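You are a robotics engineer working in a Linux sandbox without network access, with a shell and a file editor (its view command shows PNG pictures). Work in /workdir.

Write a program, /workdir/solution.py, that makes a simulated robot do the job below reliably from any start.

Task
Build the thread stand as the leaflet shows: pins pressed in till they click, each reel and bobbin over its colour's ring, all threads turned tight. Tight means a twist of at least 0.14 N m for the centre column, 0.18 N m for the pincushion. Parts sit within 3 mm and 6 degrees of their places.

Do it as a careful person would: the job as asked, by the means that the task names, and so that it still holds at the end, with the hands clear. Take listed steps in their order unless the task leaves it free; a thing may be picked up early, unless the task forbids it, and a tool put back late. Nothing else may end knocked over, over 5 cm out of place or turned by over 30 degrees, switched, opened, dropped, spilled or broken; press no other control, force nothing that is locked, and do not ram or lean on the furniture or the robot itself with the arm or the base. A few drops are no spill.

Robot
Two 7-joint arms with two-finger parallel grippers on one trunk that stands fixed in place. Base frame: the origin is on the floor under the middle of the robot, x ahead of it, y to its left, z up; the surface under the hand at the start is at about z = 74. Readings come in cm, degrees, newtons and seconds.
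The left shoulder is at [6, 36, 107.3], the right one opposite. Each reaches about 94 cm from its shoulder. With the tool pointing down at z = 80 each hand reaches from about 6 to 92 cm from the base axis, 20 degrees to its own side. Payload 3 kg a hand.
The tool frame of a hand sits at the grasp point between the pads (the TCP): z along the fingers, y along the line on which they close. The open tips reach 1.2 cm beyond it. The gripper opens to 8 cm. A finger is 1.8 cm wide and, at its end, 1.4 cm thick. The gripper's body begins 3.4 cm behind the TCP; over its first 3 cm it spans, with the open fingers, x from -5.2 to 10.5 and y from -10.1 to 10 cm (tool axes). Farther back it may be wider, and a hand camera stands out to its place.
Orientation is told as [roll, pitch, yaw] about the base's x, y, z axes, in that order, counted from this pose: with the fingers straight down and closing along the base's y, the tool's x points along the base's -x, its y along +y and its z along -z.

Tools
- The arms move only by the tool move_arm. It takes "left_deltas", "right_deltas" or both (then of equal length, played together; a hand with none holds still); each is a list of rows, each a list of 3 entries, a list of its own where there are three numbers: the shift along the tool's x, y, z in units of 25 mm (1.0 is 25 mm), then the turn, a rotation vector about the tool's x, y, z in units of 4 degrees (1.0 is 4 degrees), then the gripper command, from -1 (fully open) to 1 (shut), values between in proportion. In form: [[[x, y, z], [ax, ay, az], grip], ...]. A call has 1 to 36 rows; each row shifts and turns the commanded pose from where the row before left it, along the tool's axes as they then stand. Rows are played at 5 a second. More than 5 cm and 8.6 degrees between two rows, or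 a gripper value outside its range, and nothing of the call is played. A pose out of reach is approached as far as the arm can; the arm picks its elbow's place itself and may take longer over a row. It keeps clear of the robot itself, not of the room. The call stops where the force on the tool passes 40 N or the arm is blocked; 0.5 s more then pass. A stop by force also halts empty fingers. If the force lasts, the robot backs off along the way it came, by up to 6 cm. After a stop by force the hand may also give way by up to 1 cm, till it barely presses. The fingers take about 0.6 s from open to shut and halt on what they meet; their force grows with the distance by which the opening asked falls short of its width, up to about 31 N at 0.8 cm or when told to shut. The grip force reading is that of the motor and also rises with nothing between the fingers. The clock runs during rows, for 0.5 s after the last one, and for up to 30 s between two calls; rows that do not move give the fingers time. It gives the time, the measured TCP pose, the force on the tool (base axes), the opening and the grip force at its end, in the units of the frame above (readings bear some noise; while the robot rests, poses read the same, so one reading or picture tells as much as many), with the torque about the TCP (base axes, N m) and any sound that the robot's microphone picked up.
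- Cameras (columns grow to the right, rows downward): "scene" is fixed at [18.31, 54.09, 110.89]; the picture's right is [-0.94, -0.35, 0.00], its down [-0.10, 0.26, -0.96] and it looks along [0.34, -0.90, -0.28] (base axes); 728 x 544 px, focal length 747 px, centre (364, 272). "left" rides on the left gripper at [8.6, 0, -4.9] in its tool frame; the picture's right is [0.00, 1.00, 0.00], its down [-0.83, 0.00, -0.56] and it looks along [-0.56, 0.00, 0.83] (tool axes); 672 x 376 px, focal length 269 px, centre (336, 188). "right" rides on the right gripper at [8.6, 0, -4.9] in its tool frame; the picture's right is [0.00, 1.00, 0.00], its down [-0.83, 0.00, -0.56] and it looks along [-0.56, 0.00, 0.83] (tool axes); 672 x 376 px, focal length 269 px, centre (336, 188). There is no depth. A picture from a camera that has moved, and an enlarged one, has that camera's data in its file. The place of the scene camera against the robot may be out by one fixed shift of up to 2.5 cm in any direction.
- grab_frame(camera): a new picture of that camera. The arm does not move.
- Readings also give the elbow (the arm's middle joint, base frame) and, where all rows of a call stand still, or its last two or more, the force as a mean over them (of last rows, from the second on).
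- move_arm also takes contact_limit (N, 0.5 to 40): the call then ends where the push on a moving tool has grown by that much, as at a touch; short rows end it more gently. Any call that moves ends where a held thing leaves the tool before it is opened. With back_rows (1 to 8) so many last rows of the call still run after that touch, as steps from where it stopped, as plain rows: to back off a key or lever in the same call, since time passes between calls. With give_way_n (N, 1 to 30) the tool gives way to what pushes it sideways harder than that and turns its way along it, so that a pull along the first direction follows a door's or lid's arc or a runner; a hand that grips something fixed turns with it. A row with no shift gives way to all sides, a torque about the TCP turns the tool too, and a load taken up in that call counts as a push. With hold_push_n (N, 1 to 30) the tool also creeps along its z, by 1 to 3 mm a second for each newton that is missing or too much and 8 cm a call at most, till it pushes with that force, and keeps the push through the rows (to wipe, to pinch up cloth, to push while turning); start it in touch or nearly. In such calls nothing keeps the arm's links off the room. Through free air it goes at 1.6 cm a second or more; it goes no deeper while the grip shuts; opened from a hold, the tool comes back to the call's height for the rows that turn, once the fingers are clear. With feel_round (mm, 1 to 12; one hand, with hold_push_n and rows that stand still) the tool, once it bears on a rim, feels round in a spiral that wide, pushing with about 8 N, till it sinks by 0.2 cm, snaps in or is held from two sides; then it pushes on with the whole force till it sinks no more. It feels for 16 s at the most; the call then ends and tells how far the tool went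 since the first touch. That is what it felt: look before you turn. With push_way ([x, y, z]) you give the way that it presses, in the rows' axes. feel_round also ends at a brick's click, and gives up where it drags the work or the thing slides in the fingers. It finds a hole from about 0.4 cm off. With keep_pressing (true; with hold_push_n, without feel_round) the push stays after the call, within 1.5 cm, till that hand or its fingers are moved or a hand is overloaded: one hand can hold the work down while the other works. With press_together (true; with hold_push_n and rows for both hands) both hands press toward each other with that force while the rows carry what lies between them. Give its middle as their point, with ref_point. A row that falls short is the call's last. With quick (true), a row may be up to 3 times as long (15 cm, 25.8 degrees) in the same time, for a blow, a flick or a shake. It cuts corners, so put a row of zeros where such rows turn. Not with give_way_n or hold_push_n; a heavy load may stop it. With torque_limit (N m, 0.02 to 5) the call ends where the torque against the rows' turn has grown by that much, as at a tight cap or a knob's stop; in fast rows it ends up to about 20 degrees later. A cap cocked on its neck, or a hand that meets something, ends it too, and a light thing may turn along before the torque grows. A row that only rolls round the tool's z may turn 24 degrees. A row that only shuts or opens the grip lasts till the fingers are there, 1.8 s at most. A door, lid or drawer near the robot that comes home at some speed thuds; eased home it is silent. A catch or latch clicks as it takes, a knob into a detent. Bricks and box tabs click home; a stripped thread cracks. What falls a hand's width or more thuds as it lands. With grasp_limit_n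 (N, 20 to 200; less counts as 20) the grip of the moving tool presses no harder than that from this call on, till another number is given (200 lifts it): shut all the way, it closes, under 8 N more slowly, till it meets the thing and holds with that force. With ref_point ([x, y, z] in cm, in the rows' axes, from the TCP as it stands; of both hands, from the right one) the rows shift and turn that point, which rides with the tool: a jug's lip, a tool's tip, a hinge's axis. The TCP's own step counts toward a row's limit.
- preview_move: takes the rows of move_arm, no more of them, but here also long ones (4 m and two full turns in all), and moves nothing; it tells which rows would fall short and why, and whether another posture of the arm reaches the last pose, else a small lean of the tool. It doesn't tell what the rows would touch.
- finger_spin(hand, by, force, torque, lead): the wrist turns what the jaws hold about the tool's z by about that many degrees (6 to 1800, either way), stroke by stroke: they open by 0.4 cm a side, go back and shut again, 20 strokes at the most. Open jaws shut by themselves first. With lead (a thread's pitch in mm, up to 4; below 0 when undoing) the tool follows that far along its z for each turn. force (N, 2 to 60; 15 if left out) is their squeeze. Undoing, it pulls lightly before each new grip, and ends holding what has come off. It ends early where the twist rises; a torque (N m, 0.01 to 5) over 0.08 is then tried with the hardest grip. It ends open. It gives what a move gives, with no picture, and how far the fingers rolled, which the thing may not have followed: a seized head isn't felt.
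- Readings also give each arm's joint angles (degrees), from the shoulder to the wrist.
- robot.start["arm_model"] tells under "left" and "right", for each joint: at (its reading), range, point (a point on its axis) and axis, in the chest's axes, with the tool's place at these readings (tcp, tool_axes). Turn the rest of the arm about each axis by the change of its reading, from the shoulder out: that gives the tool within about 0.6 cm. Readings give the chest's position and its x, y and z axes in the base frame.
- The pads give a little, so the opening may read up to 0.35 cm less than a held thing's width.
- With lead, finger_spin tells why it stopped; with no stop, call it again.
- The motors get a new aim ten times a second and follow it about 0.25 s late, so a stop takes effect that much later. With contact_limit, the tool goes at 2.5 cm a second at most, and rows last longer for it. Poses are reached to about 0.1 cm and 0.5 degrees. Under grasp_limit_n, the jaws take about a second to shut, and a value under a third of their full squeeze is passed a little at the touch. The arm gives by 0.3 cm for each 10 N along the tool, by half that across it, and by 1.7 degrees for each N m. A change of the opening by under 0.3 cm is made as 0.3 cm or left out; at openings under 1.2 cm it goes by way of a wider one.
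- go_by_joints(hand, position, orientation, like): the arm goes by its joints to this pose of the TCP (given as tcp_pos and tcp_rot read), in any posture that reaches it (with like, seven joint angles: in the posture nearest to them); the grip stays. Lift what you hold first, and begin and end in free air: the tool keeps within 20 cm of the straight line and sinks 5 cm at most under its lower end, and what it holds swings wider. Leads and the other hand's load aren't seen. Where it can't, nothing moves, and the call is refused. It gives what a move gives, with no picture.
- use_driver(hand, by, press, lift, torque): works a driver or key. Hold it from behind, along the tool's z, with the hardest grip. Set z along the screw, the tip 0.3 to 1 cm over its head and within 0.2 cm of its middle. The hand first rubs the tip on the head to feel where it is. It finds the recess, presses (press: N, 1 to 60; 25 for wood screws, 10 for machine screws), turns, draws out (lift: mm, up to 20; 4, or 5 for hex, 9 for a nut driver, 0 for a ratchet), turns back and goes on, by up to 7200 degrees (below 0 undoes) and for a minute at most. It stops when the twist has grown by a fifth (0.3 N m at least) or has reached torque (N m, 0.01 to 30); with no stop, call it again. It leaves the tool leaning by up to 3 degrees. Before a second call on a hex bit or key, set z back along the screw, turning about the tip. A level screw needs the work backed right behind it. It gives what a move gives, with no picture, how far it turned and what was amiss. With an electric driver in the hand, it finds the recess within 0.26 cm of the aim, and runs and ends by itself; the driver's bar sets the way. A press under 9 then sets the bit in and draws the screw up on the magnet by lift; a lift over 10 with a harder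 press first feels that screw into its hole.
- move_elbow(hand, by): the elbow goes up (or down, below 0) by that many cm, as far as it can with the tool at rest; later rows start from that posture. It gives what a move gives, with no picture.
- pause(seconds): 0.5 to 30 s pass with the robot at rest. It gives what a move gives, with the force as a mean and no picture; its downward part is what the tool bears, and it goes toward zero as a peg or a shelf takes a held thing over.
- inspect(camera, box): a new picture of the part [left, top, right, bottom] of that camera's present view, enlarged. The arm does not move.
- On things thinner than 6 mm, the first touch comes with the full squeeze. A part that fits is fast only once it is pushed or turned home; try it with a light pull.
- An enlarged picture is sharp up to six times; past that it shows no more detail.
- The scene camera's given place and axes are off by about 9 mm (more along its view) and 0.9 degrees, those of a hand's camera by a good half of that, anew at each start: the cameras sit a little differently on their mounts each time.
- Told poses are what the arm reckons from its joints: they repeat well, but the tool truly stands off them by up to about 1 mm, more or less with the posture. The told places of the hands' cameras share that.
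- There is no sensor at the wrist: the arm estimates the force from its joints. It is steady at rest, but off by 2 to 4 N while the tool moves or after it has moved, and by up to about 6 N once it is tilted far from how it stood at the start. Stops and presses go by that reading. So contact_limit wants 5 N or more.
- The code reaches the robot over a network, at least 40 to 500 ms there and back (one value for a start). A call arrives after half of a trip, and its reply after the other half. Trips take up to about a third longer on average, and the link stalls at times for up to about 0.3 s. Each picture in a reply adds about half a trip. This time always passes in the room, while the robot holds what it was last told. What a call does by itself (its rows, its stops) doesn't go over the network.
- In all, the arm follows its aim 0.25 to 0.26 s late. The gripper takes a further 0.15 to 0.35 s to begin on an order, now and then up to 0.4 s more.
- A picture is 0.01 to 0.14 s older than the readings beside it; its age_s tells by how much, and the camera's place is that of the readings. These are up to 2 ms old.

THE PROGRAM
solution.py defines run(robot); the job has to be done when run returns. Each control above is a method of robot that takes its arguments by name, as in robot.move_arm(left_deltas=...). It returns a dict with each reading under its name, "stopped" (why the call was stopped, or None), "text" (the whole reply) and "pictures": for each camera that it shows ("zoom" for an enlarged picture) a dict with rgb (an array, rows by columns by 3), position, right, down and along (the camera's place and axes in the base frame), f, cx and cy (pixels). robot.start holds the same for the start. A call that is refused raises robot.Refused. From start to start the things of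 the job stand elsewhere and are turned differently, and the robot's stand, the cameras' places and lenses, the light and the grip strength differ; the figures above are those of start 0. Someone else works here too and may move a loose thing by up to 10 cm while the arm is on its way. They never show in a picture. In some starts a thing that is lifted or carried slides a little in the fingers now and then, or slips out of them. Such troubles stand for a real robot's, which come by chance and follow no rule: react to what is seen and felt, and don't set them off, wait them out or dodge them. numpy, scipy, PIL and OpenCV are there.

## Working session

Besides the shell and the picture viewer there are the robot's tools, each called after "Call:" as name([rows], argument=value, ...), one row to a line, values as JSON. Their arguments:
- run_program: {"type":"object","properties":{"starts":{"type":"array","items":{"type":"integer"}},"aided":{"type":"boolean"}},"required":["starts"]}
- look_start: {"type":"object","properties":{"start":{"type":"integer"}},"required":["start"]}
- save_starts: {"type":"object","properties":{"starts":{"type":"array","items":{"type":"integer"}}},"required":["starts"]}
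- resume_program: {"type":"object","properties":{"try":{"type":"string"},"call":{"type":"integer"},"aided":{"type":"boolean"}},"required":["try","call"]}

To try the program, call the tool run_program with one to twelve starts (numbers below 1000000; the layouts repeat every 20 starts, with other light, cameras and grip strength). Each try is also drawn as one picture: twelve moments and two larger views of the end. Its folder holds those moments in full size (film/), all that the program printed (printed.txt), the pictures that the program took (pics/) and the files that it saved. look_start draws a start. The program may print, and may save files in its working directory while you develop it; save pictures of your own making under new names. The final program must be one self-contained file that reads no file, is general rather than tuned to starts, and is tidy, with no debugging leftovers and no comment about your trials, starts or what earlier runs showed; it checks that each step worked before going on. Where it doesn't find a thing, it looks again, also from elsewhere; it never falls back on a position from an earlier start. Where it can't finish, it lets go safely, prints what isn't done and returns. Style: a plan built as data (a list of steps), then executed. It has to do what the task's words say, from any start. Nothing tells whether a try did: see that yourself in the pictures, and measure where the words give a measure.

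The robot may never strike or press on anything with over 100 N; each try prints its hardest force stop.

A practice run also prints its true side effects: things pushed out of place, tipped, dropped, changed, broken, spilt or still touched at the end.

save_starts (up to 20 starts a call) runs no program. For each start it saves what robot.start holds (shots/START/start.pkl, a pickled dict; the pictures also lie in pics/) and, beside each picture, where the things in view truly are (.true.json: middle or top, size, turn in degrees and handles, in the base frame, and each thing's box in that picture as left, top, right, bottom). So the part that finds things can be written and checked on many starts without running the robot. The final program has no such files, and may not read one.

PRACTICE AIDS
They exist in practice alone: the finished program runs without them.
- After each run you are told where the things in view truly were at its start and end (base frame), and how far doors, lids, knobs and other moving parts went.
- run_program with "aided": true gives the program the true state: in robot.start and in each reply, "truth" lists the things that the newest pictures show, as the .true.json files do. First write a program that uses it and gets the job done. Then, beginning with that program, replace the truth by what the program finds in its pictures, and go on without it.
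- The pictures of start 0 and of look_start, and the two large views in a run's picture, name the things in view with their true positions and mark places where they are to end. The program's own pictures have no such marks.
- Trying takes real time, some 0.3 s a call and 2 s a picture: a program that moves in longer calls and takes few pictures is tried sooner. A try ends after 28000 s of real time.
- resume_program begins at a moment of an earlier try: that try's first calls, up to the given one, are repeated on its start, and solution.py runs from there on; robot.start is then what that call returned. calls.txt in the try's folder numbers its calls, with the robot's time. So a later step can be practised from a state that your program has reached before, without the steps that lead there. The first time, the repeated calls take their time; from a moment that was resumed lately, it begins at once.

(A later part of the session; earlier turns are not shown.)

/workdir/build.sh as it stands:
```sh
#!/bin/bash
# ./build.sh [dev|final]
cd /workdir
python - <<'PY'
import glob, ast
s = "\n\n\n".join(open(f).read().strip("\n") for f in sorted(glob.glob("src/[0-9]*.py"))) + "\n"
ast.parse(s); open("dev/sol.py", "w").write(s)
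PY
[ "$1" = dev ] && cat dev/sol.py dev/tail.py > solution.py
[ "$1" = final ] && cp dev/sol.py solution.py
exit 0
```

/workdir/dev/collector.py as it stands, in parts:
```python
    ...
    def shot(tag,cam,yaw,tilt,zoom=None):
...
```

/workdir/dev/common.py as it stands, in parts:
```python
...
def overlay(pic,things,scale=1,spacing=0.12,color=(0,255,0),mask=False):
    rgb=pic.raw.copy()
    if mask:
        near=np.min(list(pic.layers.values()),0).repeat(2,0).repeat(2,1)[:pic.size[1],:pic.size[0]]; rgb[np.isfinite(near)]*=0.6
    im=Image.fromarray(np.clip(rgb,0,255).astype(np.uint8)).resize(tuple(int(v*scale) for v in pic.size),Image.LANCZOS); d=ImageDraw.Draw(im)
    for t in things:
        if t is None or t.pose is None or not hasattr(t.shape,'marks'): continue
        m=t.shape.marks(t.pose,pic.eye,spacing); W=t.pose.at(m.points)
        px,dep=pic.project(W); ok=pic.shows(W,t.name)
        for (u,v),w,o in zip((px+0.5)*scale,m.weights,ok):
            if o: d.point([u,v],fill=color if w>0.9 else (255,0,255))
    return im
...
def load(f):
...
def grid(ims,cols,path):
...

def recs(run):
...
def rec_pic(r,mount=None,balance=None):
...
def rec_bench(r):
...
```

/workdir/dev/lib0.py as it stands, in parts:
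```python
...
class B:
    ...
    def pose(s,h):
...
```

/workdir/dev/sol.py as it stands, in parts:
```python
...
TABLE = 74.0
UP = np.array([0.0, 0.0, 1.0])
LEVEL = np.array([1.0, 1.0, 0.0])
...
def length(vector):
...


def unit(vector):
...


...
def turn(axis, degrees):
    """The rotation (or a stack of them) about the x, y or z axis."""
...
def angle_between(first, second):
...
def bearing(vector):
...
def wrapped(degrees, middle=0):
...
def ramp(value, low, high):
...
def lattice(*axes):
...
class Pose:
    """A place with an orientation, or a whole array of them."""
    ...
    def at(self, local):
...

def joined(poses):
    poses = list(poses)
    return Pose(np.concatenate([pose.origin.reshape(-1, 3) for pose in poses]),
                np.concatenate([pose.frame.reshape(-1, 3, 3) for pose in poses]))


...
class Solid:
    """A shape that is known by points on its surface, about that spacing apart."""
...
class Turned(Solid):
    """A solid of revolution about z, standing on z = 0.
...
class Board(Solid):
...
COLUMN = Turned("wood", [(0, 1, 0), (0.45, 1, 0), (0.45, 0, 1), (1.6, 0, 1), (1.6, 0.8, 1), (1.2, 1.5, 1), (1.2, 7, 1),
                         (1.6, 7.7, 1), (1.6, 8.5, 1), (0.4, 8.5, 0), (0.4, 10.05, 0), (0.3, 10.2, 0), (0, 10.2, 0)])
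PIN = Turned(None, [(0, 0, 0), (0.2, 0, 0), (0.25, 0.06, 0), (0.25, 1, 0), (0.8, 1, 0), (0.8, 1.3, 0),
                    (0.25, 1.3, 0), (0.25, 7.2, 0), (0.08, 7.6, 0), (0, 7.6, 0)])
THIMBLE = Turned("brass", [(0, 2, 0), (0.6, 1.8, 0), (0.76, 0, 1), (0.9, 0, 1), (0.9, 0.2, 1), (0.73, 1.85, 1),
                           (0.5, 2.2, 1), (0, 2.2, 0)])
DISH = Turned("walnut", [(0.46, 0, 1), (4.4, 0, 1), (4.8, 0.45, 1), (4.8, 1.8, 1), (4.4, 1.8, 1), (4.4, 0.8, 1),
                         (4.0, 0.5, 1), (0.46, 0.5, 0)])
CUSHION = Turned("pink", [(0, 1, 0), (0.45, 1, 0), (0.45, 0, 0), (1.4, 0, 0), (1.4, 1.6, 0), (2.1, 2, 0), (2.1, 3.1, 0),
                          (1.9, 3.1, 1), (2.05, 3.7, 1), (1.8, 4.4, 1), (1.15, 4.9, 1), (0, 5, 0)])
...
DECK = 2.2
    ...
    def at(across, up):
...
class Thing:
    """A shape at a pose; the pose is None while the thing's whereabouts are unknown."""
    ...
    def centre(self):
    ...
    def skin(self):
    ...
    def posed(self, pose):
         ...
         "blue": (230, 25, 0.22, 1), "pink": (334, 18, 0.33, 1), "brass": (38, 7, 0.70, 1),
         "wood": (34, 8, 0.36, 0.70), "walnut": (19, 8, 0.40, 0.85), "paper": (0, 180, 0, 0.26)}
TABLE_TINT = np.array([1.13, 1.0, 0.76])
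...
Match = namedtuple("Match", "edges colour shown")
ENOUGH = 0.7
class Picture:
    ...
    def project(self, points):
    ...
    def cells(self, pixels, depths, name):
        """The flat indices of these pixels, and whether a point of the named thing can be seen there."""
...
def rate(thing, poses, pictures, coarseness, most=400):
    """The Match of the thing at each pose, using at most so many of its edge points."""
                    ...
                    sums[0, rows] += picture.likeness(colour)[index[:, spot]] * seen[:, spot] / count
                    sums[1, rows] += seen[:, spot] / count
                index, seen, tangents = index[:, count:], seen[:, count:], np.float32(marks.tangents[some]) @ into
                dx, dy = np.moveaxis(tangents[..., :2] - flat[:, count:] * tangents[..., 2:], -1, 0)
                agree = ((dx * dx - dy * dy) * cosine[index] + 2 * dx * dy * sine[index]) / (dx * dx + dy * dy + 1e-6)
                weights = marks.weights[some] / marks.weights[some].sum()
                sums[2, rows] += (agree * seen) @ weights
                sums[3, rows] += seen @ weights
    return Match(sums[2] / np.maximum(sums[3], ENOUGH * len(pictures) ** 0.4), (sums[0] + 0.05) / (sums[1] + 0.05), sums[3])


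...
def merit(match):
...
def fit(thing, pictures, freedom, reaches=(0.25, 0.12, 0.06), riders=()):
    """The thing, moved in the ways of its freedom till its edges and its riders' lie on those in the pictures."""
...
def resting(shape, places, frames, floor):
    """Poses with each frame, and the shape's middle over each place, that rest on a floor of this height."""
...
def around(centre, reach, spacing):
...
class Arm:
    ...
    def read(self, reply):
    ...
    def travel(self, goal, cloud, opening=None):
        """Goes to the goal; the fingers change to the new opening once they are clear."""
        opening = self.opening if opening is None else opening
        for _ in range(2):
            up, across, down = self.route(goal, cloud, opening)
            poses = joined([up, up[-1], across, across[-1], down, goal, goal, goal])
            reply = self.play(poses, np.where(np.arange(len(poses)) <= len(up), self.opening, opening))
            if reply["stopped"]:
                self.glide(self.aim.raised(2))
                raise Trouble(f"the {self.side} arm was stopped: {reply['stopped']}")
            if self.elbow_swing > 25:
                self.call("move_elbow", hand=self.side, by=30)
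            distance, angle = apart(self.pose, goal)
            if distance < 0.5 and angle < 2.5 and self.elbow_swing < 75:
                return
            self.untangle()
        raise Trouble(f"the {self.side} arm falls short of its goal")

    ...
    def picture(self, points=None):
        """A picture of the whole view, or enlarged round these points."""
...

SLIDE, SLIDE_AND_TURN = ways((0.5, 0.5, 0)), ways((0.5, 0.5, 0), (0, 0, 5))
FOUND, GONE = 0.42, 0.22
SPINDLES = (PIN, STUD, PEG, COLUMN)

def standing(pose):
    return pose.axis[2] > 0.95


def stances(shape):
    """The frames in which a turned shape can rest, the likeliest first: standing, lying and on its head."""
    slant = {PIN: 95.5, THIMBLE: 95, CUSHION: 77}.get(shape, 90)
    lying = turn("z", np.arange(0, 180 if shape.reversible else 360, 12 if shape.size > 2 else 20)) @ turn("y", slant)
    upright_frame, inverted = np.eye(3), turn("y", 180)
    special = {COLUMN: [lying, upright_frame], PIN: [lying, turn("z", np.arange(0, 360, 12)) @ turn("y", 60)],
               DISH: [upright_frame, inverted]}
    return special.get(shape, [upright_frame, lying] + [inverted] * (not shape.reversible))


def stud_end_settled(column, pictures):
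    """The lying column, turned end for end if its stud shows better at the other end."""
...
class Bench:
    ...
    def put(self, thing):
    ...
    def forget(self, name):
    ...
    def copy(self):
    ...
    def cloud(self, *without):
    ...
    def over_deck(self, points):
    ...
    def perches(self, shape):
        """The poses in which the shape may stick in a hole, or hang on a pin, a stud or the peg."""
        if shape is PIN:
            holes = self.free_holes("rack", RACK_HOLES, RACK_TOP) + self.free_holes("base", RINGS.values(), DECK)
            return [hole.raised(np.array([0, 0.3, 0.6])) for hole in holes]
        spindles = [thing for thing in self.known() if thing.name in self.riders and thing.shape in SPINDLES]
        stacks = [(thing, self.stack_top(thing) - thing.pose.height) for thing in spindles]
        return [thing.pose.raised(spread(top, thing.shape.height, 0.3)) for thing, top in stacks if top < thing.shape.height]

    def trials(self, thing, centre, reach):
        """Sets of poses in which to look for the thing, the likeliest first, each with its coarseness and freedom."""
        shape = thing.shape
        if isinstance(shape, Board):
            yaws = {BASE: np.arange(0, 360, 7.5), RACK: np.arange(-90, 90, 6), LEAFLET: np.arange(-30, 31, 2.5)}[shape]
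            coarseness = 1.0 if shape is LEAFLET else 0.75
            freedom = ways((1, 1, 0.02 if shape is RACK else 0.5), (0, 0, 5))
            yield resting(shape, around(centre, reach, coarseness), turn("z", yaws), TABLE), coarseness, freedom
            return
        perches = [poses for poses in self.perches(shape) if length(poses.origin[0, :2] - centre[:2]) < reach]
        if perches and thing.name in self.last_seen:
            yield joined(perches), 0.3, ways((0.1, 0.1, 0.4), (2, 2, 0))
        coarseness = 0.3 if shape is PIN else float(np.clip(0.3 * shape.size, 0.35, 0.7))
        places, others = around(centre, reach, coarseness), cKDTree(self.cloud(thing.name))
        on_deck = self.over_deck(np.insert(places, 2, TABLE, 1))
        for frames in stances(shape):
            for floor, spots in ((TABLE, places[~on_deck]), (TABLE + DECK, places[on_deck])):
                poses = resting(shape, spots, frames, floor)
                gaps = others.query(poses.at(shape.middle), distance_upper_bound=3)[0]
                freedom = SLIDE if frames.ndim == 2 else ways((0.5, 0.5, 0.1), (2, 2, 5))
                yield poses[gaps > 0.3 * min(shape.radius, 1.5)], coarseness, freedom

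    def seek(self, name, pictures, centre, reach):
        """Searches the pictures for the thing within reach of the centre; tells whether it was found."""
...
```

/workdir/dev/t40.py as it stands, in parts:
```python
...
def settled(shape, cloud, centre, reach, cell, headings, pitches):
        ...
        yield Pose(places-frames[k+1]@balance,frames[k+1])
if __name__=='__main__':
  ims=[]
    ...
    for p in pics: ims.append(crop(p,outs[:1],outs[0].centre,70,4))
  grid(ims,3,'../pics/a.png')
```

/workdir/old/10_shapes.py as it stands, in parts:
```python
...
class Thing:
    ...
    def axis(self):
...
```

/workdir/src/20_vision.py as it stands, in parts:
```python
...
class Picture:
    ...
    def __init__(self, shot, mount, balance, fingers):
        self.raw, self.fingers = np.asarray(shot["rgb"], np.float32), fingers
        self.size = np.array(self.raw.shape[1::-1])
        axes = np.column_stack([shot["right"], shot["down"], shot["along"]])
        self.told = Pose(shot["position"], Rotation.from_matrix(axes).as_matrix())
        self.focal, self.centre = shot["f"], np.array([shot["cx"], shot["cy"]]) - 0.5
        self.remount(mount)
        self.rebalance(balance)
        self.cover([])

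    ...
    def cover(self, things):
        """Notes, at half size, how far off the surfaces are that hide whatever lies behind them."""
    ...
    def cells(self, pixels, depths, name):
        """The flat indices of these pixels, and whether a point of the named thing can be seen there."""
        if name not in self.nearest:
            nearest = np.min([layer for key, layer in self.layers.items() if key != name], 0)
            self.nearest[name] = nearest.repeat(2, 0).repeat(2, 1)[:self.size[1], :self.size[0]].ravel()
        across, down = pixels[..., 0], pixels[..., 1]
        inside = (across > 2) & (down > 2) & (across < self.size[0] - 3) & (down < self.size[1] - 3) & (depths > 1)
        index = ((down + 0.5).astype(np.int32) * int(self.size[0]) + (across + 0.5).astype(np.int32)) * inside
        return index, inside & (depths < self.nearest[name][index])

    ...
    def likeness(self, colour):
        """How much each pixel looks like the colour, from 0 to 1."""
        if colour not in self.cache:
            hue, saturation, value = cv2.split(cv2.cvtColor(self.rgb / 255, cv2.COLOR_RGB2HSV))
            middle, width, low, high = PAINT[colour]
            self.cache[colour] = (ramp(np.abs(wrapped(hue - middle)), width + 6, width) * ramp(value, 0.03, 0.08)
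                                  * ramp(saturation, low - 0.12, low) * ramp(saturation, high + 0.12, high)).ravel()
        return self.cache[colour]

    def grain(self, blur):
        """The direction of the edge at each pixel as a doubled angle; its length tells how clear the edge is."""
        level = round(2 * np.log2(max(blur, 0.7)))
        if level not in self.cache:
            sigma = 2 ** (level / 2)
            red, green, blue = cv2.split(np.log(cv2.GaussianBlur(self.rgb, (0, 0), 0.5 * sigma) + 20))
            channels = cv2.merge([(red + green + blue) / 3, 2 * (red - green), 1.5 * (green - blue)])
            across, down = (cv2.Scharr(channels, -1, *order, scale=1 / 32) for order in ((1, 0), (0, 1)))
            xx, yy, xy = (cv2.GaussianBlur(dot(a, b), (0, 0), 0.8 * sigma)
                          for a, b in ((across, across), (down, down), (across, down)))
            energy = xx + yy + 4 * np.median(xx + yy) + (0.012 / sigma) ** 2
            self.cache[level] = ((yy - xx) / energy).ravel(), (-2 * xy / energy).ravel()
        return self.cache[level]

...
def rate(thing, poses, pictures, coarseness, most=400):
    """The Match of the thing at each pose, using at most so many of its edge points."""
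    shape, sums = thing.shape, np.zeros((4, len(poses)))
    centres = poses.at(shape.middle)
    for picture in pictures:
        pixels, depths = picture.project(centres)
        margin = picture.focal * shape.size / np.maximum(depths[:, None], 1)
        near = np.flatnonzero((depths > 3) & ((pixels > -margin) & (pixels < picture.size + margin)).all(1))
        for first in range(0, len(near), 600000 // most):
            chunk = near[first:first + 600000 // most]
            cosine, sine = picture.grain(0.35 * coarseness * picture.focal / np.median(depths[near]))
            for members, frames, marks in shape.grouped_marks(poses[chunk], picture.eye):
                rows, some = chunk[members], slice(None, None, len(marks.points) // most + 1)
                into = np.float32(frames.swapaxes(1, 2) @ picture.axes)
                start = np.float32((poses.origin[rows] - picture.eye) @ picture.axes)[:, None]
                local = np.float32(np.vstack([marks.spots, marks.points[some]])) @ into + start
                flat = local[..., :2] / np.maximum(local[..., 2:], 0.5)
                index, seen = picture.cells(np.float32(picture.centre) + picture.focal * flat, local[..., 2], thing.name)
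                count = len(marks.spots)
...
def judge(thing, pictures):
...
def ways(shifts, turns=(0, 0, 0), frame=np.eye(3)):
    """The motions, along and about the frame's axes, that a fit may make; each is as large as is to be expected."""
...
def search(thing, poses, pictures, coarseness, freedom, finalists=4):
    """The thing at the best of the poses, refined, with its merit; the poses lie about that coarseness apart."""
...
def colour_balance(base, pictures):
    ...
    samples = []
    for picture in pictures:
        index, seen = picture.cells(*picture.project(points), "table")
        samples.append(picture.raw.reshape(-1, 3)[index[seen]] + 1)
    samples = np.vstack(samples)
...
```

```bash
cd /workdir && cat > dev/ed.py <<'E'
def sub(path, old, new, count=1):
    path='/workdir/src/'+{'S':'10_shapes','V':'20_vision','A':'30_arm','B':'40_bench','P':'50_planner','J':'60_job'}[path]+'.py' if len(path)==1 else path
    s=open(path).read(); assert s.count(old)==count,(path,old,s.count(old)); open(path,'w').write(s.replace(old,new))
E
cd dev && python - <<'E'
from ed import sub
sub('V','''            self.nearest[name] = nearest.repeat(2, 0).repeat(2, 1)[:self.size[1], :self.size[0]].ravel()
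''','''            self.nearest = {name: nearest.repeat(2, 0).repeat(2, 1)[:self.size[1], :self.size[0]].ravel()}
''')
sub('V','''            self.cache[colour] = (ramp(np.abs(wrapped(hue - middle)), width + 6, width) * ramp(value, 0.03, 0.08)
                                  * ramp(saturation, low - 0.12, low) * ramp(saturation, high + 0.12, high)).ravel()
''','''            self.cache[colour] = np.float16(ramp(np.abs(wrapped(hue - middle)), width + 6, width) * ramp(value, 0.03, 0.08)
                                            * ramp(saturation, low - 0.12, low) * ramp(saturation, high + 0.12, high)).ravel()
''')
sub('V','''            self.cache[level] = ((yy - xx) / energy).ravel(), (-2 * xy / energy).ravel()
''','''            self.cache[level] = np.float16([(yy - xx) / energy, -2 * xy / energy]).reshape(2, -1)
''')
sub('V','''        for first in range(0, len(near), 600000 // most):
            chunk = near[first:first + 600000 // most]
            cosine, sine = picture.grain(0.35 * coarseness * picture.focal / np.median(depths[near]))
''','''        if len(near):
            cosine, sine = np.float32(picture.grain(0.35 * coarseness * picture.focal / np.median(depths[near])))
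        for first in range(0, len(near), 200000 // most):
            chunk = near[first:first + 200000 // most]
''')
sub('V','self.raw, self.fingers = np.asarray(shot["rgb"], np.float32), fingers','self.raw, self.fingers = np.asarray(shot["rgb"], np.uint8), fingers')
sub('V','samples.append(picture.raw.reshape(-1, 3)[index[seen]] + 1)','samples.append(picture.raw.reshape(-1, 3)[index[seen]] + 1.0)')
sub('A','self.elbow_swing > 25','self.elbow_swing > 40')
sub('/workdir/dev/common.py','rgb=pic.raw.copy()','rgb=np.float32(pic.raw)')
E
../build.sh; python t41.py | sed -n '3p;6p;7p;$p'
cat > t42.py <<'E'
# build the fallen-pin data set
from common import *
from t40 import settled
import re
cases=[]; ims=[]
for s in range(41,48):
    R=recs(f'022_start{s}'); text=open(glob.glob(f'/workdir/runs/022_start{s}/printed.txt')[0]).read()
    truths={m[1]:eval(m[2]) for m in re.finditer(r'## TRUE (pin for the \w+ ring) (\{.*\})',text)}
    fallen={}
    for name,t in truths.items():
        wide=[r for r in R.values() if r['note'] and r['note'][:2]==(name,'wide')]; close=[r for r in R.values() if r['note'] and r['note'][:2]==(name,'close')]
        for r in wide+close: r['things']={k:v for k,v in r['things'].items() if not k.startswith('fallen')}
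        b=rec_bench(wide[0]); b.forget(name)
        for k,p in fallen.items(): b.put(b[k].posed(p))
        pics=[rec_pic(r) for r in wide+close]; b.cover(pics); c=np.array(t['centre'])
        frames=np.concatenate([turn('z',np.arange(0,360,6))@turn('y',t['tilt']+d) for d in (-2,0,2)])
        poses=Pose(c-frames@PIN.middle,frames)
        f,sc=search(b[name],poses,pics,0.3,ways((0.1,0.1,0.1),(2,2,3)),3)
        fallen[name]=f.pose
        print(s,name[12:-5],t['centre'],t['tilt'],'from drop %.1f'%length((c-wide[0]['note'][2])*LEVEL),'fit',(f.centre-c).round(2),round(angle_between(f.pose.axis,UP)),'wide %.2f close %.2f'%(judge(f,pics[:4]).edges,judge(f,pics[4:]).edges))
        cases.append(dict(s=s,name=name,wide=wide,close=close,others={k:(np.array(p.origin),np.array(p.frame)) for k,p in fallen.items()},at=wide[0]['note'][2]))
        ims.append(overlay(pics[4],[],0.6))
pickle.dump(cases,open('pins.pkl','wb')); grid(ims,5,'../pics/a.png')
E
python t42.py
```

```text
base                           rss 196 peak 276 t 5
calibrate                      rss 264 peak 276 t 12
centre column                  rss 358 peak 407 t 25
red bobbin                     rss 359 peak 407 t 46
41 green [76.9, -23.0, 75.8] 116 from drop 4.6 fit [ 0.05 -0.03 -0.01] 116 wide 0.58 close 0.71
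41 blue [68.0, -14.4, 77.8] 0 from drop 0.1 fit [-0.02 -0.04  0.13] 0 wide 0.69 close 0.76
41 yellow [64.5, -1.5, 78.4] 0 from drop 1.6 fit [0.04 0.01 0.06] 0 wide 0.68 close 0.74
42 green [49.5, -6.5, 78.4] 0 from drop 0.1 fit [ 0.01 -0.06  0.09] 0 wide 0.67 close 0.78
42 blue [60.8, -14.1, 74.6] 95 from drop 10.2 fit [ 0.    0.   -0.05] 95 wide 0.63 close 0.71
42 yellow [47.2, -15.0, 76.8] 95 from drop 1.4 fit [ 0.07 -0.06 -0.  ] 95 wide 0.56 close 0.77
42 red [42.2, -9.0, 74.6] 95 from drop 1.0 fit [ 0.03 -0.07 -0.04] 97 wide 0.59 close 0.71
43 green [62.0, -22.5, 76.5] 90 from drop 1.1 fit [ 0.16 -0.05 -0.03] 90 wide 0.64 close 0.74
43 blue [60.9, -28.7, 76.8] 95 from drop 3.5 fit [ 0.11 -0.03 -0.01] 95 wide 0.57 close 0.72
43 yellow [69.6, -19.9, 74.6] 95 from drop 2.6 fit [ 0.19 -0.04 -0.06] 95 wide 0.51 close 0.64
44 green [57.2, -23.5, 76.8] 95 from drop 4.5 fit [0.03 0.11 0.07] 95 wide 0.62 close 0.72
44 blue [66.0, -22.0, 76.8] 95 from drop 2.9 fit [0.04 0.05 0.02] 95 wide 0.59 close 0.70
44 yellow [64.5, 3.5, 78.4] 0 from drop 1.4 fit [-0.01  0.07  0.12] 0 wide 0.70 close 0.75
45 green [63.8, -8.2, 74.6] 95 from drop 8.4 fit [ 0.09  0.1  -0.08] 94 wide 0.46 close 0.57
45 blue [55.7, -14.2, 75.9] 66 from drop 3.0 fit [ 0.08  0.01 -0.06] 65 wide 0.54 close 0.66
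46 green [53.6, -15.9, 75.8] 116 from drop 9.6 fit [-0.01 -0.03 -0.01] 116 wide 0.55 close 0.69
46 blue [64.9, -27.0, 76.8] 95 from drop 0.7 fit [ 0.07 -0.08  0.09] 95 wide 0.65 close 0.76
46 yellow [64.8, -5.9, 76.1] 96 from drop 1.1 fit [ 0.12 -0.07  0.13] 96 wide 0.59 close 0.71
46 red [55.1, -8.3, 74.6] 95 from drop 5.9 fit [ 0.05 -0.04  0.13] 95 wide 0.57 close 0.71
47 green [69.2, -7.8, 74.6] 95 from drop 5.1 fit [ 0.1  -0.02  0.03] 95 wide 0.49 close 0.54
47 blue [63.6, -14.0, 76.8] 95 from drop 1.0 fit [ 0.07 -0.06  0.07] 95 wide 0.62 close 0.73
47 yellow [70.5, -5.0, 74.6] 95 from drop 8.7 fit [0.12 0.   0.05] 95 wide 0.50 close 0.47
```

View /workdir/pics/a.png

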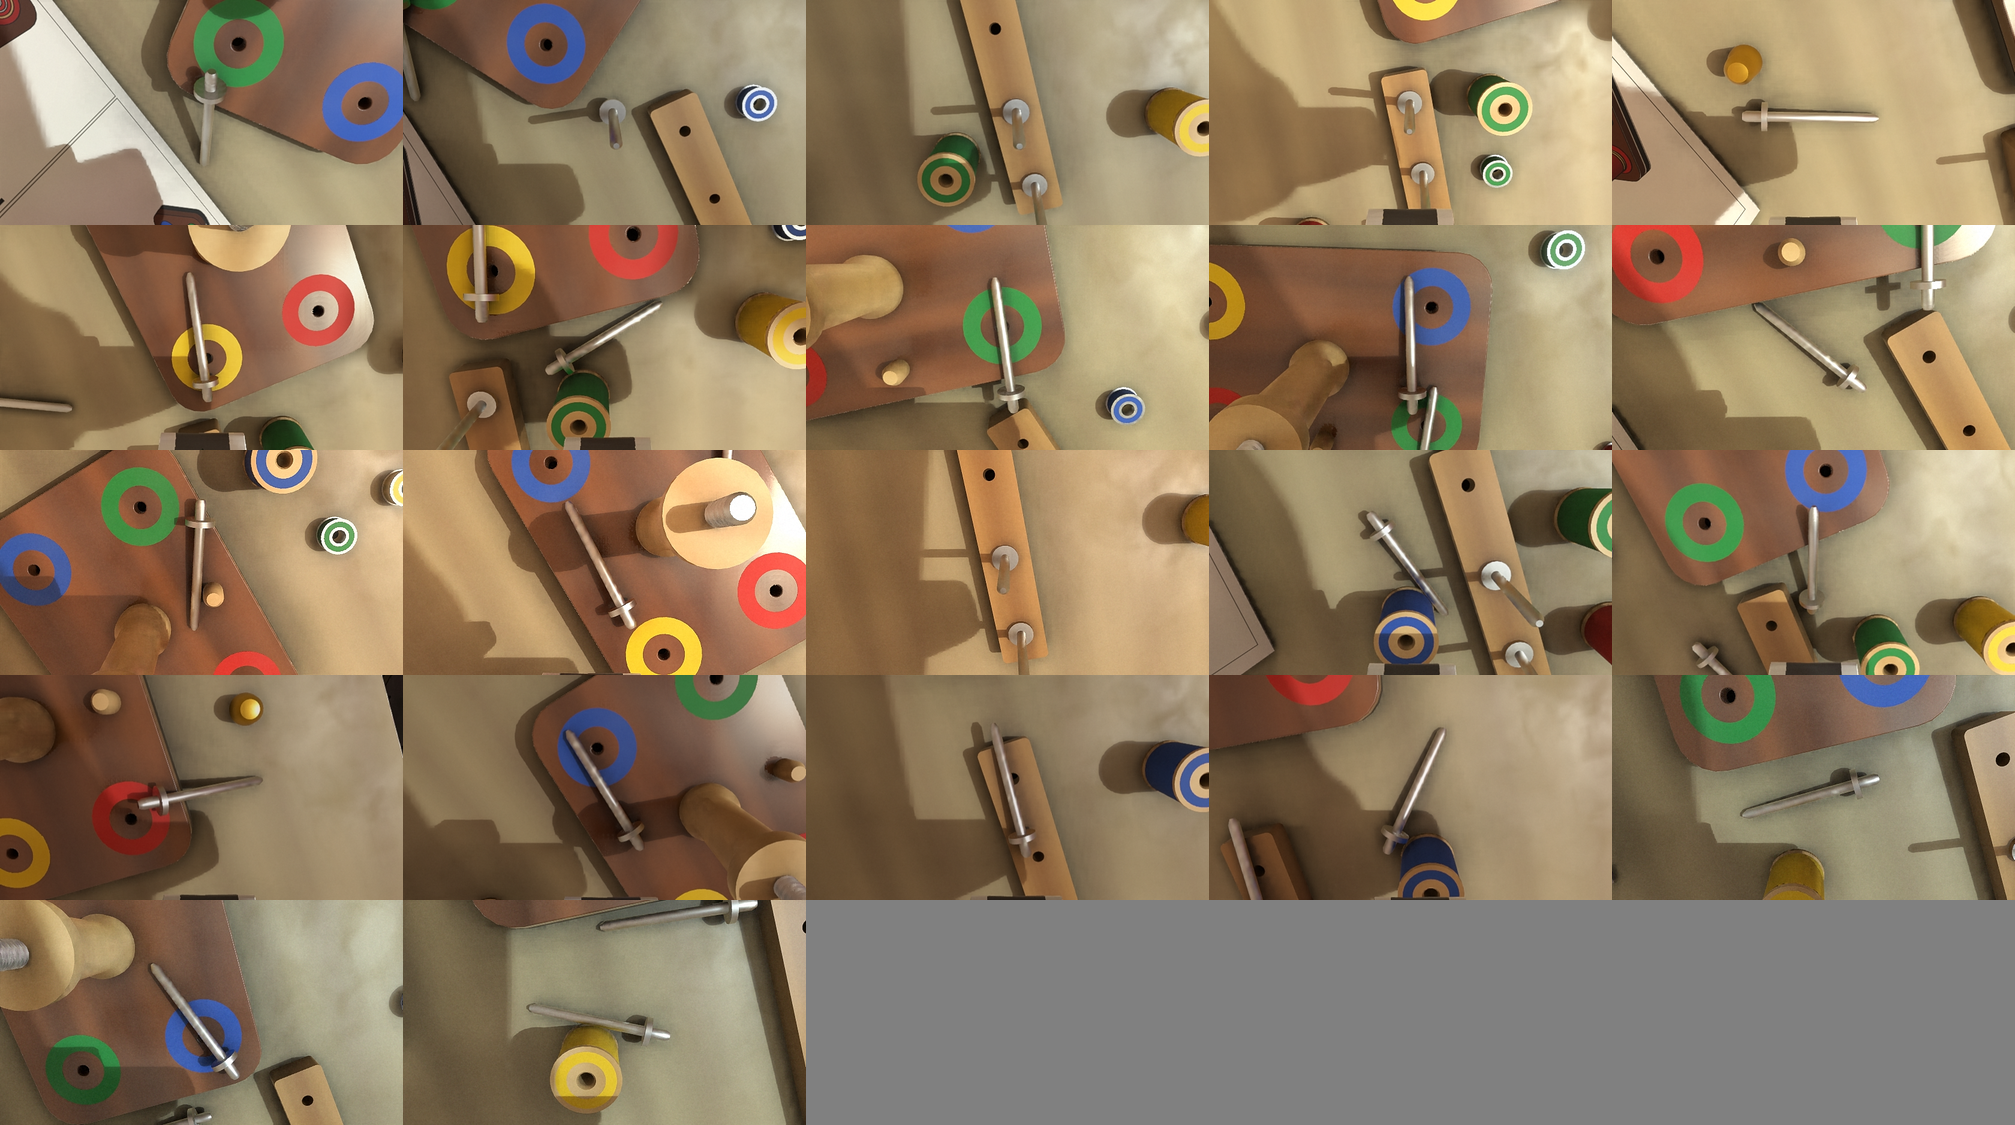

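```bash
cd /workdir/dev && cat > t43.py <<'E'
from common import *
from t40 import settled
import sol
np.set_printoptions(precision=2,suppress=True,linewidth=220)
def part_shape(which):
    sh=Turned(None,[(r,z,0) for r,z in PIN.corners]); old=sh.marks_from
    def mf(eye,sp):
        m=old(eye,sp); k=(length(m.points[:,:2])>0.5)==which
        return m._replace(points=m.points[k],tangents=m.tangents[k],weights=m.weights[k])
    sh.marks_from=mf; return sh
COL,SHAFT=part_shape(True),part_shape(False)
def colour(f,pics):
    out=[]
    for p in pics:
        pts=f.pose.at(np.outer(np.arange(2,7,0.5),UP))+0.2*unit(p.eye-f.centre); idx,seen=p.cells(*p.project(pts),f.name)
        out.append(p.rgb.reshape(-1,3)[idx[seen]])
    out=np.vstack(out); hsv=cv2.cvtColor(out[None]/255,cv2.COLOR_RGB2HSV)[0] if len(out) else np.zeros((1,3))
    return np.median(hsv,0)
def case(c,n=4):
    b=rec_bench(c['wide'][0])
    for k,p in c['others'].items(): b.put(b[k].posed(Pose(*p)))
    true=b[c['name']]; b.forget(c['name']); pics=[rec_pic(r) for r in c['wide'][:n]]; b.cover(pics)
    return b,true,pics
if __name__=='__main__':
  for c in pickle.load(open('pins.pkl','rb')):
    b,true,pics=case(c); th=b[c['name']]
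    P=joined(settled(PIN,b.cloud(),c['at'],14,0.3,np.arange(0,360,8),np.arange(45.5,140,5)))
    for most,keep in ((12,30000),(30,2000)):
        P=P[np.argsort(-merit(rate(th,P,pics,0.45,most)))[:keep]]
    m=merit(rate(th,P,pics,0.3)); C=P.at(PIN.middle)
    show=lambda f:'%.2f sh%.1f col %.2f shaft %.2f hsv %s'%(judge(f,pics).edges,judge(f,pics).shown,judge(replace(f,shape=COL),pics).edges,judge(replace(f,shape=SHAFT),pics).edges,colour(f,pics))
    ghosts=[]; hit=None
    for k in range(6):
        i=m.argmax(); f=fit(th.posed(P[i]),pics,ways((0.5,0.5,0.3),(4,4,5)),(0.3,0.15,0.06,0.05))
        if length(f.centre-true.centre)<0.3 and f.pose.axis@true.pose.axis>0.99: hit=k if hit is None else hit
        elif length(np.cross(f.centre-true.centre,true.pose.axis))>0.6: ghosts.append(f)
        m[(length(C-C[i])<0.9)&(P.axis@P[i].axis>0.95)]=0
    g=max(ghosts,key=lambda f:judge(f,pics).edges) if ghosts else None
    print(c['s'],c['name'][12:15],'hit',hit,'TRUE',show(true),'GHOST',g and show(g))
E
time python t43.py
```

```text
41 gre hit None TRUE 0.58 sh4.0 col 0.32 shaft 0.70 hsv [34.08  0.19  0.65] GHOST 0.41 sh2.4 col -0.16 shaft 0.56 hsv [35.77  0.38  0.34]
41 blu hit None TRUE 0.69 sh4.0 col 0.81 shaft 0.62 hsv [34.65  0.34  0.55] GHOST 0.47 sh3.3 col 0.07 shaft 0.63 hsv [31.18  0.28  0.57]
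41 yel hit None TRUE 0.68 sh4.0 col 0.88 shaft 0.57 hsv [32.78  0.41  0.56] GHOST 0.49 sh2.2 col -0.25 shaft 0.62 hsv [27.67  0.42  0.35]
42 gre hit None TRUE 0.67 sh4.0 col 0.86 shaft 0.56 hsv [35.64  0.39  0.5 ] GHOST 0.44 sh3.0 col -0.26 shaft 0.62 hsv [32.55  0.47  0.35]
42 blu hit 0 TRUE 0.63 sh3.2 col 0.32 shaft 0.76 hsv [29.96  0.2   0.73] GHOST 0.44 sh2.8 col -0.21 shaft 0.68 hsv [33.3   0.49  0.35]
42 yel hit 1 TRUE 0.56 sh3.9 col 0.08 shaft 0.78 hsv [28.48  0.17  0.72] GHOST 0.44 sh2.4 col -0.19 shaft 0.68 hsv [33.94  0.49  0.49]
42 red hit 0 TRUE 0.59 sh2.7 col 0.07 shaft 0.77 hsv [36.8   0.05  0.83] GHOST 0.45 sh1.7 col -0.06 shaft 0.54 hsv [33.24  0.44  0.41]
43 gre hit 0 TRUE 0.64 sh4.0 col 0.40 shaft 0.74 hsv [27.79  0.07  0.82] GHOST 0.37 sh2.0 col -0.18 shaft 0.51 hsv [33.98  0.46  0.41]
43 blu hit 0 TRUE 0.57 sh4.0 col 0.24 shaft 0.71 hsv [23.45  0.18  0.72] GHOST 0.40 sh2.6 col -0.17 shaft 0.58 hsv [34.92  0.45  0.37]
43 yel hit 0 TRUE 0.51 sh3.7 col 0.21 shaft 0.66 hsv [28.26  0.21  0.66] GHOST 0.44 sh2.4 col -0.15 shaft 0.64 hsv [34.28  0.49  0.33]
44 gre hit 0 TRUE 0.62 sh3.8 col 0.31 shaft 0.78 hsv [30.83  0.2   0.69] GHOST 0.43 sh1.1 col 0.07 shaft 0.59 hsv [33.37  0.43  0.41]
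44 blu hit 0 TRUE 0.59 sh3.9 col 0.21 shaft 0.76 hsv [27.29  0.25  0.68] GHOST 0.53 sh2.6 col -0.05 shaft 0.69 hsv [76.99  0.07  0.8 ]
44 yel hit None TRUE 0.70 sh4.0 col 0.89 shaft 0.60 hsv [33.32  0.38  0.57] GHOST 0.43 sh3.4 col 0.01 shaft 0.58 hsv [33.26  0.48  0.33]
45 gre hit None TRUE 0.46 sh3.1 col 0.12 shaft 0.67 hsv [24.79  0.07  0.76] GHOST 0.49 sh2.0 col 0.41 shaft 0.51 hsv [31.74  0.46  0.32]
45 blu hit 0 TRUE 0.54 sh3.8 col 0.26 shaft 0.67 hsv [28.54  0.16  0.75] GHOST 0.53 sh1.7 col 0.22 shaft 0.60 hsv [32.02  0.45  0.37]
46 gre hit 5 TRUE 0.55 sh3.0 col 0.20 shaft 0.71 hsv [14.96  0.19  0.47] GHOST 0.39 sh1.9 col -0.15 shaft 0.53 hsv [32.31  0.45  0.28]
46 blu hit 0 TRUE 0.65 sh4.0 col 0.35 shaft 0.79 hsv [23.93  0.18  0.54] GHOST 0.39 sh2.7 col -0.19 shaft 0.57 hsv [31.97  0.46  0.23]
46 yel hit 0 TRUE 0.59 sh4.0 col 0.28 shaft 0.72 hsv [26.24  0.16  0.57] GHOST 0.46 sh2.2 col 0.14 shaft 0.53 hsv [32.09  0.53  0.41]
46 red hit 0 TRUE 0.57 sh3.8 col 0.24 shaft 0.70 hsv [28.13  0.1   0.61] GHOST 0.50 sh3.3 col 0.07 shaft 0.67 hsv [25.35  0.12  0.6 ]
47 gre hit 4 TRUE 0.49 sh4.0 col 0.27 shaft 0.59 hsv [29.97  0.26  0.56] GHOST 0.40 sh3.1 col 0.05 shaft 0.51 hsv [33.27  0.44  0.28]
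47 blu hit 2 TRUE 0.62 sh3.7 col 0.32 shaft 0.76 hsv [27.47  0.21  0.67] GHOST 0.43 sh2.8 col 0.02 shaft 0.58 hsv [35.02  0.42  0.32]
47 yel hit 1 TRUE 0.50 sh3.3 col 0.28 shaft 0.63 hsv [30.23  0.27  0.62] GHOST 0.49 sh2.6 col 0.25 shaft 0.64 hsv [29.    0.25  0.59]
real	2m43.594s
user	2m44.861s
sys	0m2.089s
```

```bash
cd /workdir/dev && python - <<'E'
from ed import sub
sub('S','''PIN = Turned(None, [(0, 0, 0), (0.2, 0, 0), (0.25, 0.06, 0), (0.25, 1, 0), (0.8, 1, 0), (0.8, 1.3, 0),
                    (0.25, 1.3, 0), (0.25, 7.2, 0), (0.08, 7.6, 0), (0, 7.6, 0)])''',
'''PIN = Turned("grey", [(0, 0, 0), (0.2, 0, 0), (0.25, 0.06, 0), (0.25, 1, 0), (0.8, 1, 0), (0.8, 1.3, 1),
                      (0.25, 1.3, 1), (0.25, 7.2, 0), (0.08, 7.6, 0), (0, 7.6, 0)])''')
sub('S','"paper"','"grey"')
sub('V','"paper": (0, 180, 0, 0.26)','"grey": (0, 180, 0, 0.27)')
sub('V','''    return Match(sums[2] / np.maximum(sums[3], ENOUGH * len(pictures) ** 0.4), (sums[0] + 0.05) / (sums[1] + 0.05), sums[3])
''','''    if shape is PIN:
        sums[:2, standing(poses)] = 0  # Upright steel mirrors the table, so its colour tells nothing.
    return Match(sums[2] / np.maximum(sums[3], ENOUGH * len(pictures) ** 0.4), (sums[0] + 0.05) / (sums[1] + 0.05), sums[3])
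''')
sub('B','''def standing(pose):
    return pose.axis[2] > 0.95


def stances(shape):
    """The frames in which a turned shape can rest, the likeliest first: standing, lying and on its head."""
    slant = {PIN: 95.5, THIMBLE: 95, CUSHION: 77}.get(shape, 90)
    lying = turn("z", np.arange(0, 180 if shape.reversible else 360, 12 if shape.size > 2 else 20)) @ turn("y", slant)
    upright_frame, inverted = np.eye(3), turn("y", 180)
    special = {COLUMN: [lying, upright_frame], PIN: [lying, turn("z", np.arange(0, 360, 12)) @ turn("y", 60)],
               DISH: [upright_frame, inverted]}
    return special.get(shape, [upright_frame, lying] + [inverted] * (not shape.reversible))


''','''class Relief:
    """The heights of the table and of the points on it, on a grid round a centre."""

    def __init__(self, cloud, centre, reach, cell):
        self.cell, self.count = cell, 2 * int(reach / cell) + 1
        self.corner, self.margin = centre[:2] - self.count // 2 * cell, int(8 / cell)
        self.heights = np.full([self.count + 2 * self.margin] * 2, TABLE, np.float32)
        cells = np.round((cloud[:, :2] - self.corner) / cell).astype(int) + self.margin
        inside = ((cells >= 0) & (cells < len(self.heights))).all(1)
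        np.maximum.at(self.heights, tuple(cells[inside].T), cloud[inside, 2])
        self.heights = cv2.morphologyEx(self.heights, cv2.MORPH_CLOSE, np.ones([int(0.8 / cell) // 2 * 2 + 3] * 2, np.uint8))
        self.within = length(lattice(*[np.arange(self.count) - self.count // 2] * 2)).reshape(self.count, -1) * cell <= reach

    def landing(self, points):
        """For each cell, the height at which these points, given from their origin, come to rest when let down there."""
        points = points[np.argsort(points[:, 2])]
        cells, first = np.unique(np.round(points[:, :2] / self.cell).astype(int) + self.margin, axis=0, return_index=True)
        heights = np.zeros((self.count, self.count), np.float32)
        for (row, column), depth in zip(cells, np.float32(points[first, 2])):
            np.maximum(heights, self.heights[row:row + self.count, column:column + self.count] - depth, out=heights)
        return heights

    def settled(self, shape, frames):
        """The poses in which the shape rests: with one frame anywhere, with a row of them where it would not tip further."""
        balance = shape.skin.mean(0)
        heights = np.array([self.landing((shape.skin - balance) @ frame.T) for frame in frames])
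        stable = np.ones(heights.shape, bool)
        if len(frames) > 1:
            stable[[0, -1]] = False
            stable[1:-1] = (heights[1:-1] <= heights[:-2]) & (heights[1:-1] < heights[2:])
        frame, row, column = np.nonzero(stable & self.within)
        places = np.column_stack([self.corner + self.cell * np.column_stack([row, column]), heights[frame, row, column]])
        return Pose(places - (frames @ balance)[frame], frames[frame])


def stances(shape):
    """Rows of frames for each way in which a turned shape may rest: standing, lying or leaning, and on its head."""
    headings = turn("z", np.arange(0, 360, 8 if shape is PIN else 12 if shape.size > 2 else 20))
    lying = headings[:, None] @ turn("y", np.arange(10, 96 if shape.reversible else 171, 5))
    upright_frame, inverted = np.eye(3)[None, None], turn("y", [[180]])
    if shape in (COLUMN, PIN):
        return [lying, upright_frame]
    return [upright_frame, lying] + [inverted] * (not shape.reversible)


''')
sub('S','''def joined(poses):''','''def standing(pose):
    return pose.axis[..., 2] > 0.95


def joined(poses):''')
sub('B','''        places, others = around(centre, reach, coarseness), cKDTree(self.cloud(thing.name))
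        on_deck = self.over_deck(np.insert(places, 2, TABLE, 1))
        for frames in stances(shape):
            for floor, spots in ((TABLE, places[~on_deck]), (TABLE + DECK, places[on_deck])):
                poses = resting(shape, spots, frames, floor)
                gaps = others.query(poses.at(shape.middle), distance_upper_bound=3)[0]
                freedom = SLIDE if frames.ndim == 2 else ways((0.5, 0.5, 0.1), (2, 2, 5))
                yield poses[gaps > 0.3 * min(shape.radius, 1.5)], coarseness, freedom
''','''        cloud = self.cloud(thing.name, "next job")
        for ceiling in [TABLE + 10] + [np.inf] * ("button dish" in self.riders):
            relief = Relief(cloud[cloud[:, 2] < ceiling], centre, reach, coarseness)
            for rows in stances(shape):
                yield joined(relief.settled(shape, row) for row in rows), coarseness, TUMBLE if len(rows) > 1 else SLIDE
''')
sub('B','''SLIDE, SLIDE_AND_TURN = ways((0.5, 0.5, 0)), ways((0.5, 0.5, 0), (0, 0, 5))
''','''SLIDE, SLIDE_AND_TURN, TUMBLE = ways((0.5, 0.5, 0)), ways((0.5, 0.5, 0), (0, 0, 5)), ways((0.5, 0.5, 0.15), (3, 3, 5))
''')
E
../build.sh; cat > t44.py <<'E'
from common import *
from t43 import case
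import sol
np.set_printoptions(precision=2,suppress=True,linewidth=220)
n=int(sys.argv[1]); part=int(sys.argv[2])
def old_cases():
    for run,name,at,c,ax in (('019_start22','pin for the red ring',(49.2,7.5,80),(54.11,8.5,75.06),(.97,.02,-.23)),('019_start26','pin for the green ring',(57,-28.,80),(56.01,-32.99,75.87),(.16,-.88,-.45)),('019_start25','pin for the red ring',(60.8,-31,80),(65,-30,75.9),(1,0,0))):
        R=recs(run); ns=sorted(R)[-2:]; b=rec_bench(R[ns[-1]]); pics=[rec_pic(R[k]) for k in ns]; b.forget(name); b.cover(pics)
        ax=unit(np.array(ax)); fr=turn('z',bearing(ax))@turn('y',angle_between(ax,UP))
        yield run,name,np.array(at),b,Thing(name,PIN,Pose(np.array(c)-fr@PIN.middle,fr)),pics
def new_cases():
    for c in pickle.load(open('pins.pkl','rb'))[part::2]: yield (c['s'],c['name'],c['at'],*case(c,n))
for s,name,at,b,true,pics in chain(old_cases() if part else [],new_cases()):
    t0=time.time(); ok=b.seek(name,pics,at,15); f=b[name]; dt=time.time()-t0
    good=ok and length(f.centre-true.centre)<0.3 and f.pose.axis@true.pose.axis>0.99
    msg=f'{s} {name[12:15]} {"ok " if good else "BAD"} {np.array(judge(f,pics)) if ok else None} {f.centre-true.centre if ok else ""} true {np.array(judge(true,pics))} {dt:.0f}s'
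    # best ghost: hide the true pin
    b.things['hidden']=Thing('hidden',Solid(true.pose.at(lattice([-.6,0,.6],[-.6,0,.6],np.arange(0,8,.4)))+0.8*UP,0.8),Pose()); sol.FOUND=0.05
    b.seek(name,pics,at,15); sol.FOUND=0.42
    print(msg,'ghost %.2f'%(merit(judge(b[name],pics)) if b[name].pose else 0),flush=True)
E
(python t44.py 3 0 > o0.txt & python t44.py 3 1 > o1.txt; wait; cat o0.txt o1.txt)
```

```text
Traceback (most recent call last):
  File "/workdir/dev/t44.py", line 14, in <module>
    t0=time.time(); ok=b.seek(name,pics,at,15); f=b[name]; dt=time.time()-t0
                       ~~~~~~^^^^^^^^^^^^^^^^^
  File "/workdir/dev/sol.py", line 1068, in seek
    for poses, coarseness, freedom in self.trials(self[name], centre, reach):
                                      ~~~~~~~~~~~^^^^^^^^^^^^^^^^^^^^^^^^^^^
  File "/workdir/dev/sol.py", line 1060, in trials
    for rows in stances(shape):
                ~~~~~~~^^^^^^^
  File "/workdir/dev/sol.py", line 954, in stances
    upright_frame, inverted = np.eye(3)[None, None], turn("y", [[180]])
                                                     ~~~~^^^^^^^^^^^^^^
  File "/workdir/dev/sol.py", line 59, in turn
    return spin(np.asarray(degrees, float)[..., None] * np.eye(3)["xyz".index(axis)])
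  File "/workdir/dev/sol.py", line 50, in spin
    return Rotation.from_rotvec(np.radians(rotation_vector)).as_matrix()
           ~~~~~~~~~~~~~~~~~~~~^^^^^^^^^^^^^^^^^^^^^^^^^^^^^
  File "scipy/spatial/transform/_rotation.pyx", line 1280, in scipy.spatial.transform._rotation.Rotation.from_rotvec
ValueError: Expected `rot_vec` to have shape (3,) or (N, 3), got (1, 1, 3)
Traceback (most recent call last):
  File "/workdir/dev/t44.py", line 14, in <module>
    t0=time.time(); ok=b.seek(name,pics,at,15); f=b[name]; dt=time.time()-t0
                       ~~~~~~^^^^^^^^^^^^^^^^^
  File "/workdir/dev/sol.py", line 1068, in seek
    for poses, coarseness, freedom in self.trials(self[name], centre, reach):
                                      ~~~~~~~~~~~^^^^^^^^^^^^^^^^^^^^^^^^^^^
  File "/workdir/dev/sol.py", line 1060, in trials
    for rows in stances(shape):
                ~~~~~~~^^^^^^^
  File "/workdir/dev/sol.py", line 954, in stances
    upright_frame, inverted = np.eye(3)[None, None], turn("y", [[180]])
                                                     ~~~~^^^^^^^^^^^^^^
  File "/workdir/dev/sol.py", line 59, in turn
    return spin(np.asarray(degrees, float)[..., None] * np.eye(3)["xyz".index(axis)])
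  File "/workdir/dev/sol.py", line 50, in spin
    return Rotation.from_rotvec(np.radians(rotation_vector)).as_matrix()
           ~~~~~~~~~~~~~~~~~~~~^^^^^^^^^^^^^^^^^^^^^^^^^^^^^
  File "scipy/spatial/transform/_rotation.pyx", line 1280, in scipy.spatial.transform._rotation.Rotation.from_rotvec
ValueError: Expected `rot_vec` to have shape (3,) or (N, 3), got (1, 1, 3)
```

```bash
cd /workdir/dev && python - <<'E'
from ed import sub
sub('B','''np.eye(3)[None, None], turn("y", [[180]])''','''[turn("y", [0])], [turn("y", [180])]''')
E
../build.sh; (python t44.py 3 0 > o0.txt & python t44.py 3 1 > o1.txt; wait; cat o0.txt o1.txt)
```

```text
41 gre BAD [0.61 1.   1.12] [7.39 2.28 7.97] true [0.56 0.99 3.  ] 16s ghost 0.61
41 yel ok  [0.64 1.   3.  ] [-0.02 -0.02  0.06] true [0.63 1.   3.  ] 1s ghost 0.47
42 blu ok  [0.52 0.78 2.2 ] [0.04 0.04 0.01] true [0.52 0.72 2.2 ] 14s ghost 0.33
42 red ok  [0.56 1.   2.06] [ 0.05  0.08 -0.2 ] true [0.58 1.   2.  ] 12s ghost 0.28
43 blu ok  [0.53 0.96 3.  ] [ 0.01  0.03 -0.09] true [0.52 0.93 3.  ] 13s ghost 0.29
44 gre ok  [0.54 0.87 2.82] [-0.    0.01 -0.05] true [0.54 0.85 2.86] 11s ghost 0.36
44 yel ok  [0.65 1.   3.  ] [0.01 0.02 0.01] true [0.66 1.   3.  ] 0s ghost 0.34
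45 blu ok  [0.47 0.9  2.98] [ 0.   -0.02 -0.05] true [0.47 0.88 2.99] 9s ghost 0.39
46 blu ok  [0.6  0.95 3.  ] [ 0.02 -0.   -0.02] true [0.6  0.94 3.  ] 9s ghost 0.34
46 red ok  [0.49 0.87 2.77] [ 0.1  -0.01 -0.27] true [0.47 0.92 2.78] 13s ghost 0.44
47 blu ok  [0.56 0.81 3.  ] [0.01 0.02 0.02] true [0.56 0.84 3.  ] 12s ghost 0.30
019_start22 red BAD None  true [0.4  0.82 1.97] 8s ghost 0.27
019_start26 gre BAD None  true [0.54 0.66 2.  ] 8s ghost 0.42
019_start25 red BAD [0.86 1.   1.  ] [ 9.95 -4.49  5.94] true [-0.05  0.49  1.7 ] 10s ghost 0.86
41 blu ok  [0.62 1.   3.  ] [ 0.02  0.01 -0.13] true [0.61 1.   3.  ] 14s ghost 0.54
42 gre ok  [0.62 1.   3.  ] [ 0.    0.04 -0.04] true [0.61 1.   3.  ] 0s ghost 0.34
42 yel BAD None  true [0.51 0.74 2.92] 14s ghost 0.38
43 gre ok  [0.56 0.84 3.  ] [ 0.04  0.02 -0.16] true [0.56 0.82 3.  ] 11s ghost 0.25
43 yel BAD None  true [0.46 0.83 2.74] 10s ghost 0.41
44 blu ok  [0.56 0.87 2.91] [ 0.02  0.08 -0.03] true [0.52 0.86 2.9 ] 8s ghost 0.35
45 gre BAD None  true [0.41 1.   2.19] 11s ghost 0.37
46 gre BAD None  true [0.53 0.95 3.  ] 11s ghost 0.26
46 yel ok  [0.54 0.91 3.  ] [-0.01 -0.01 -0.1 ] true [0.53 0.87 3.  ] 12s ghost 0.34
47 gre BAD None  true [0.45 0.83 3.  ] 13s ghost 0.29
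47 yel BAD None  true [0.47 0.5  2.25] 14s ghost 0.32
```

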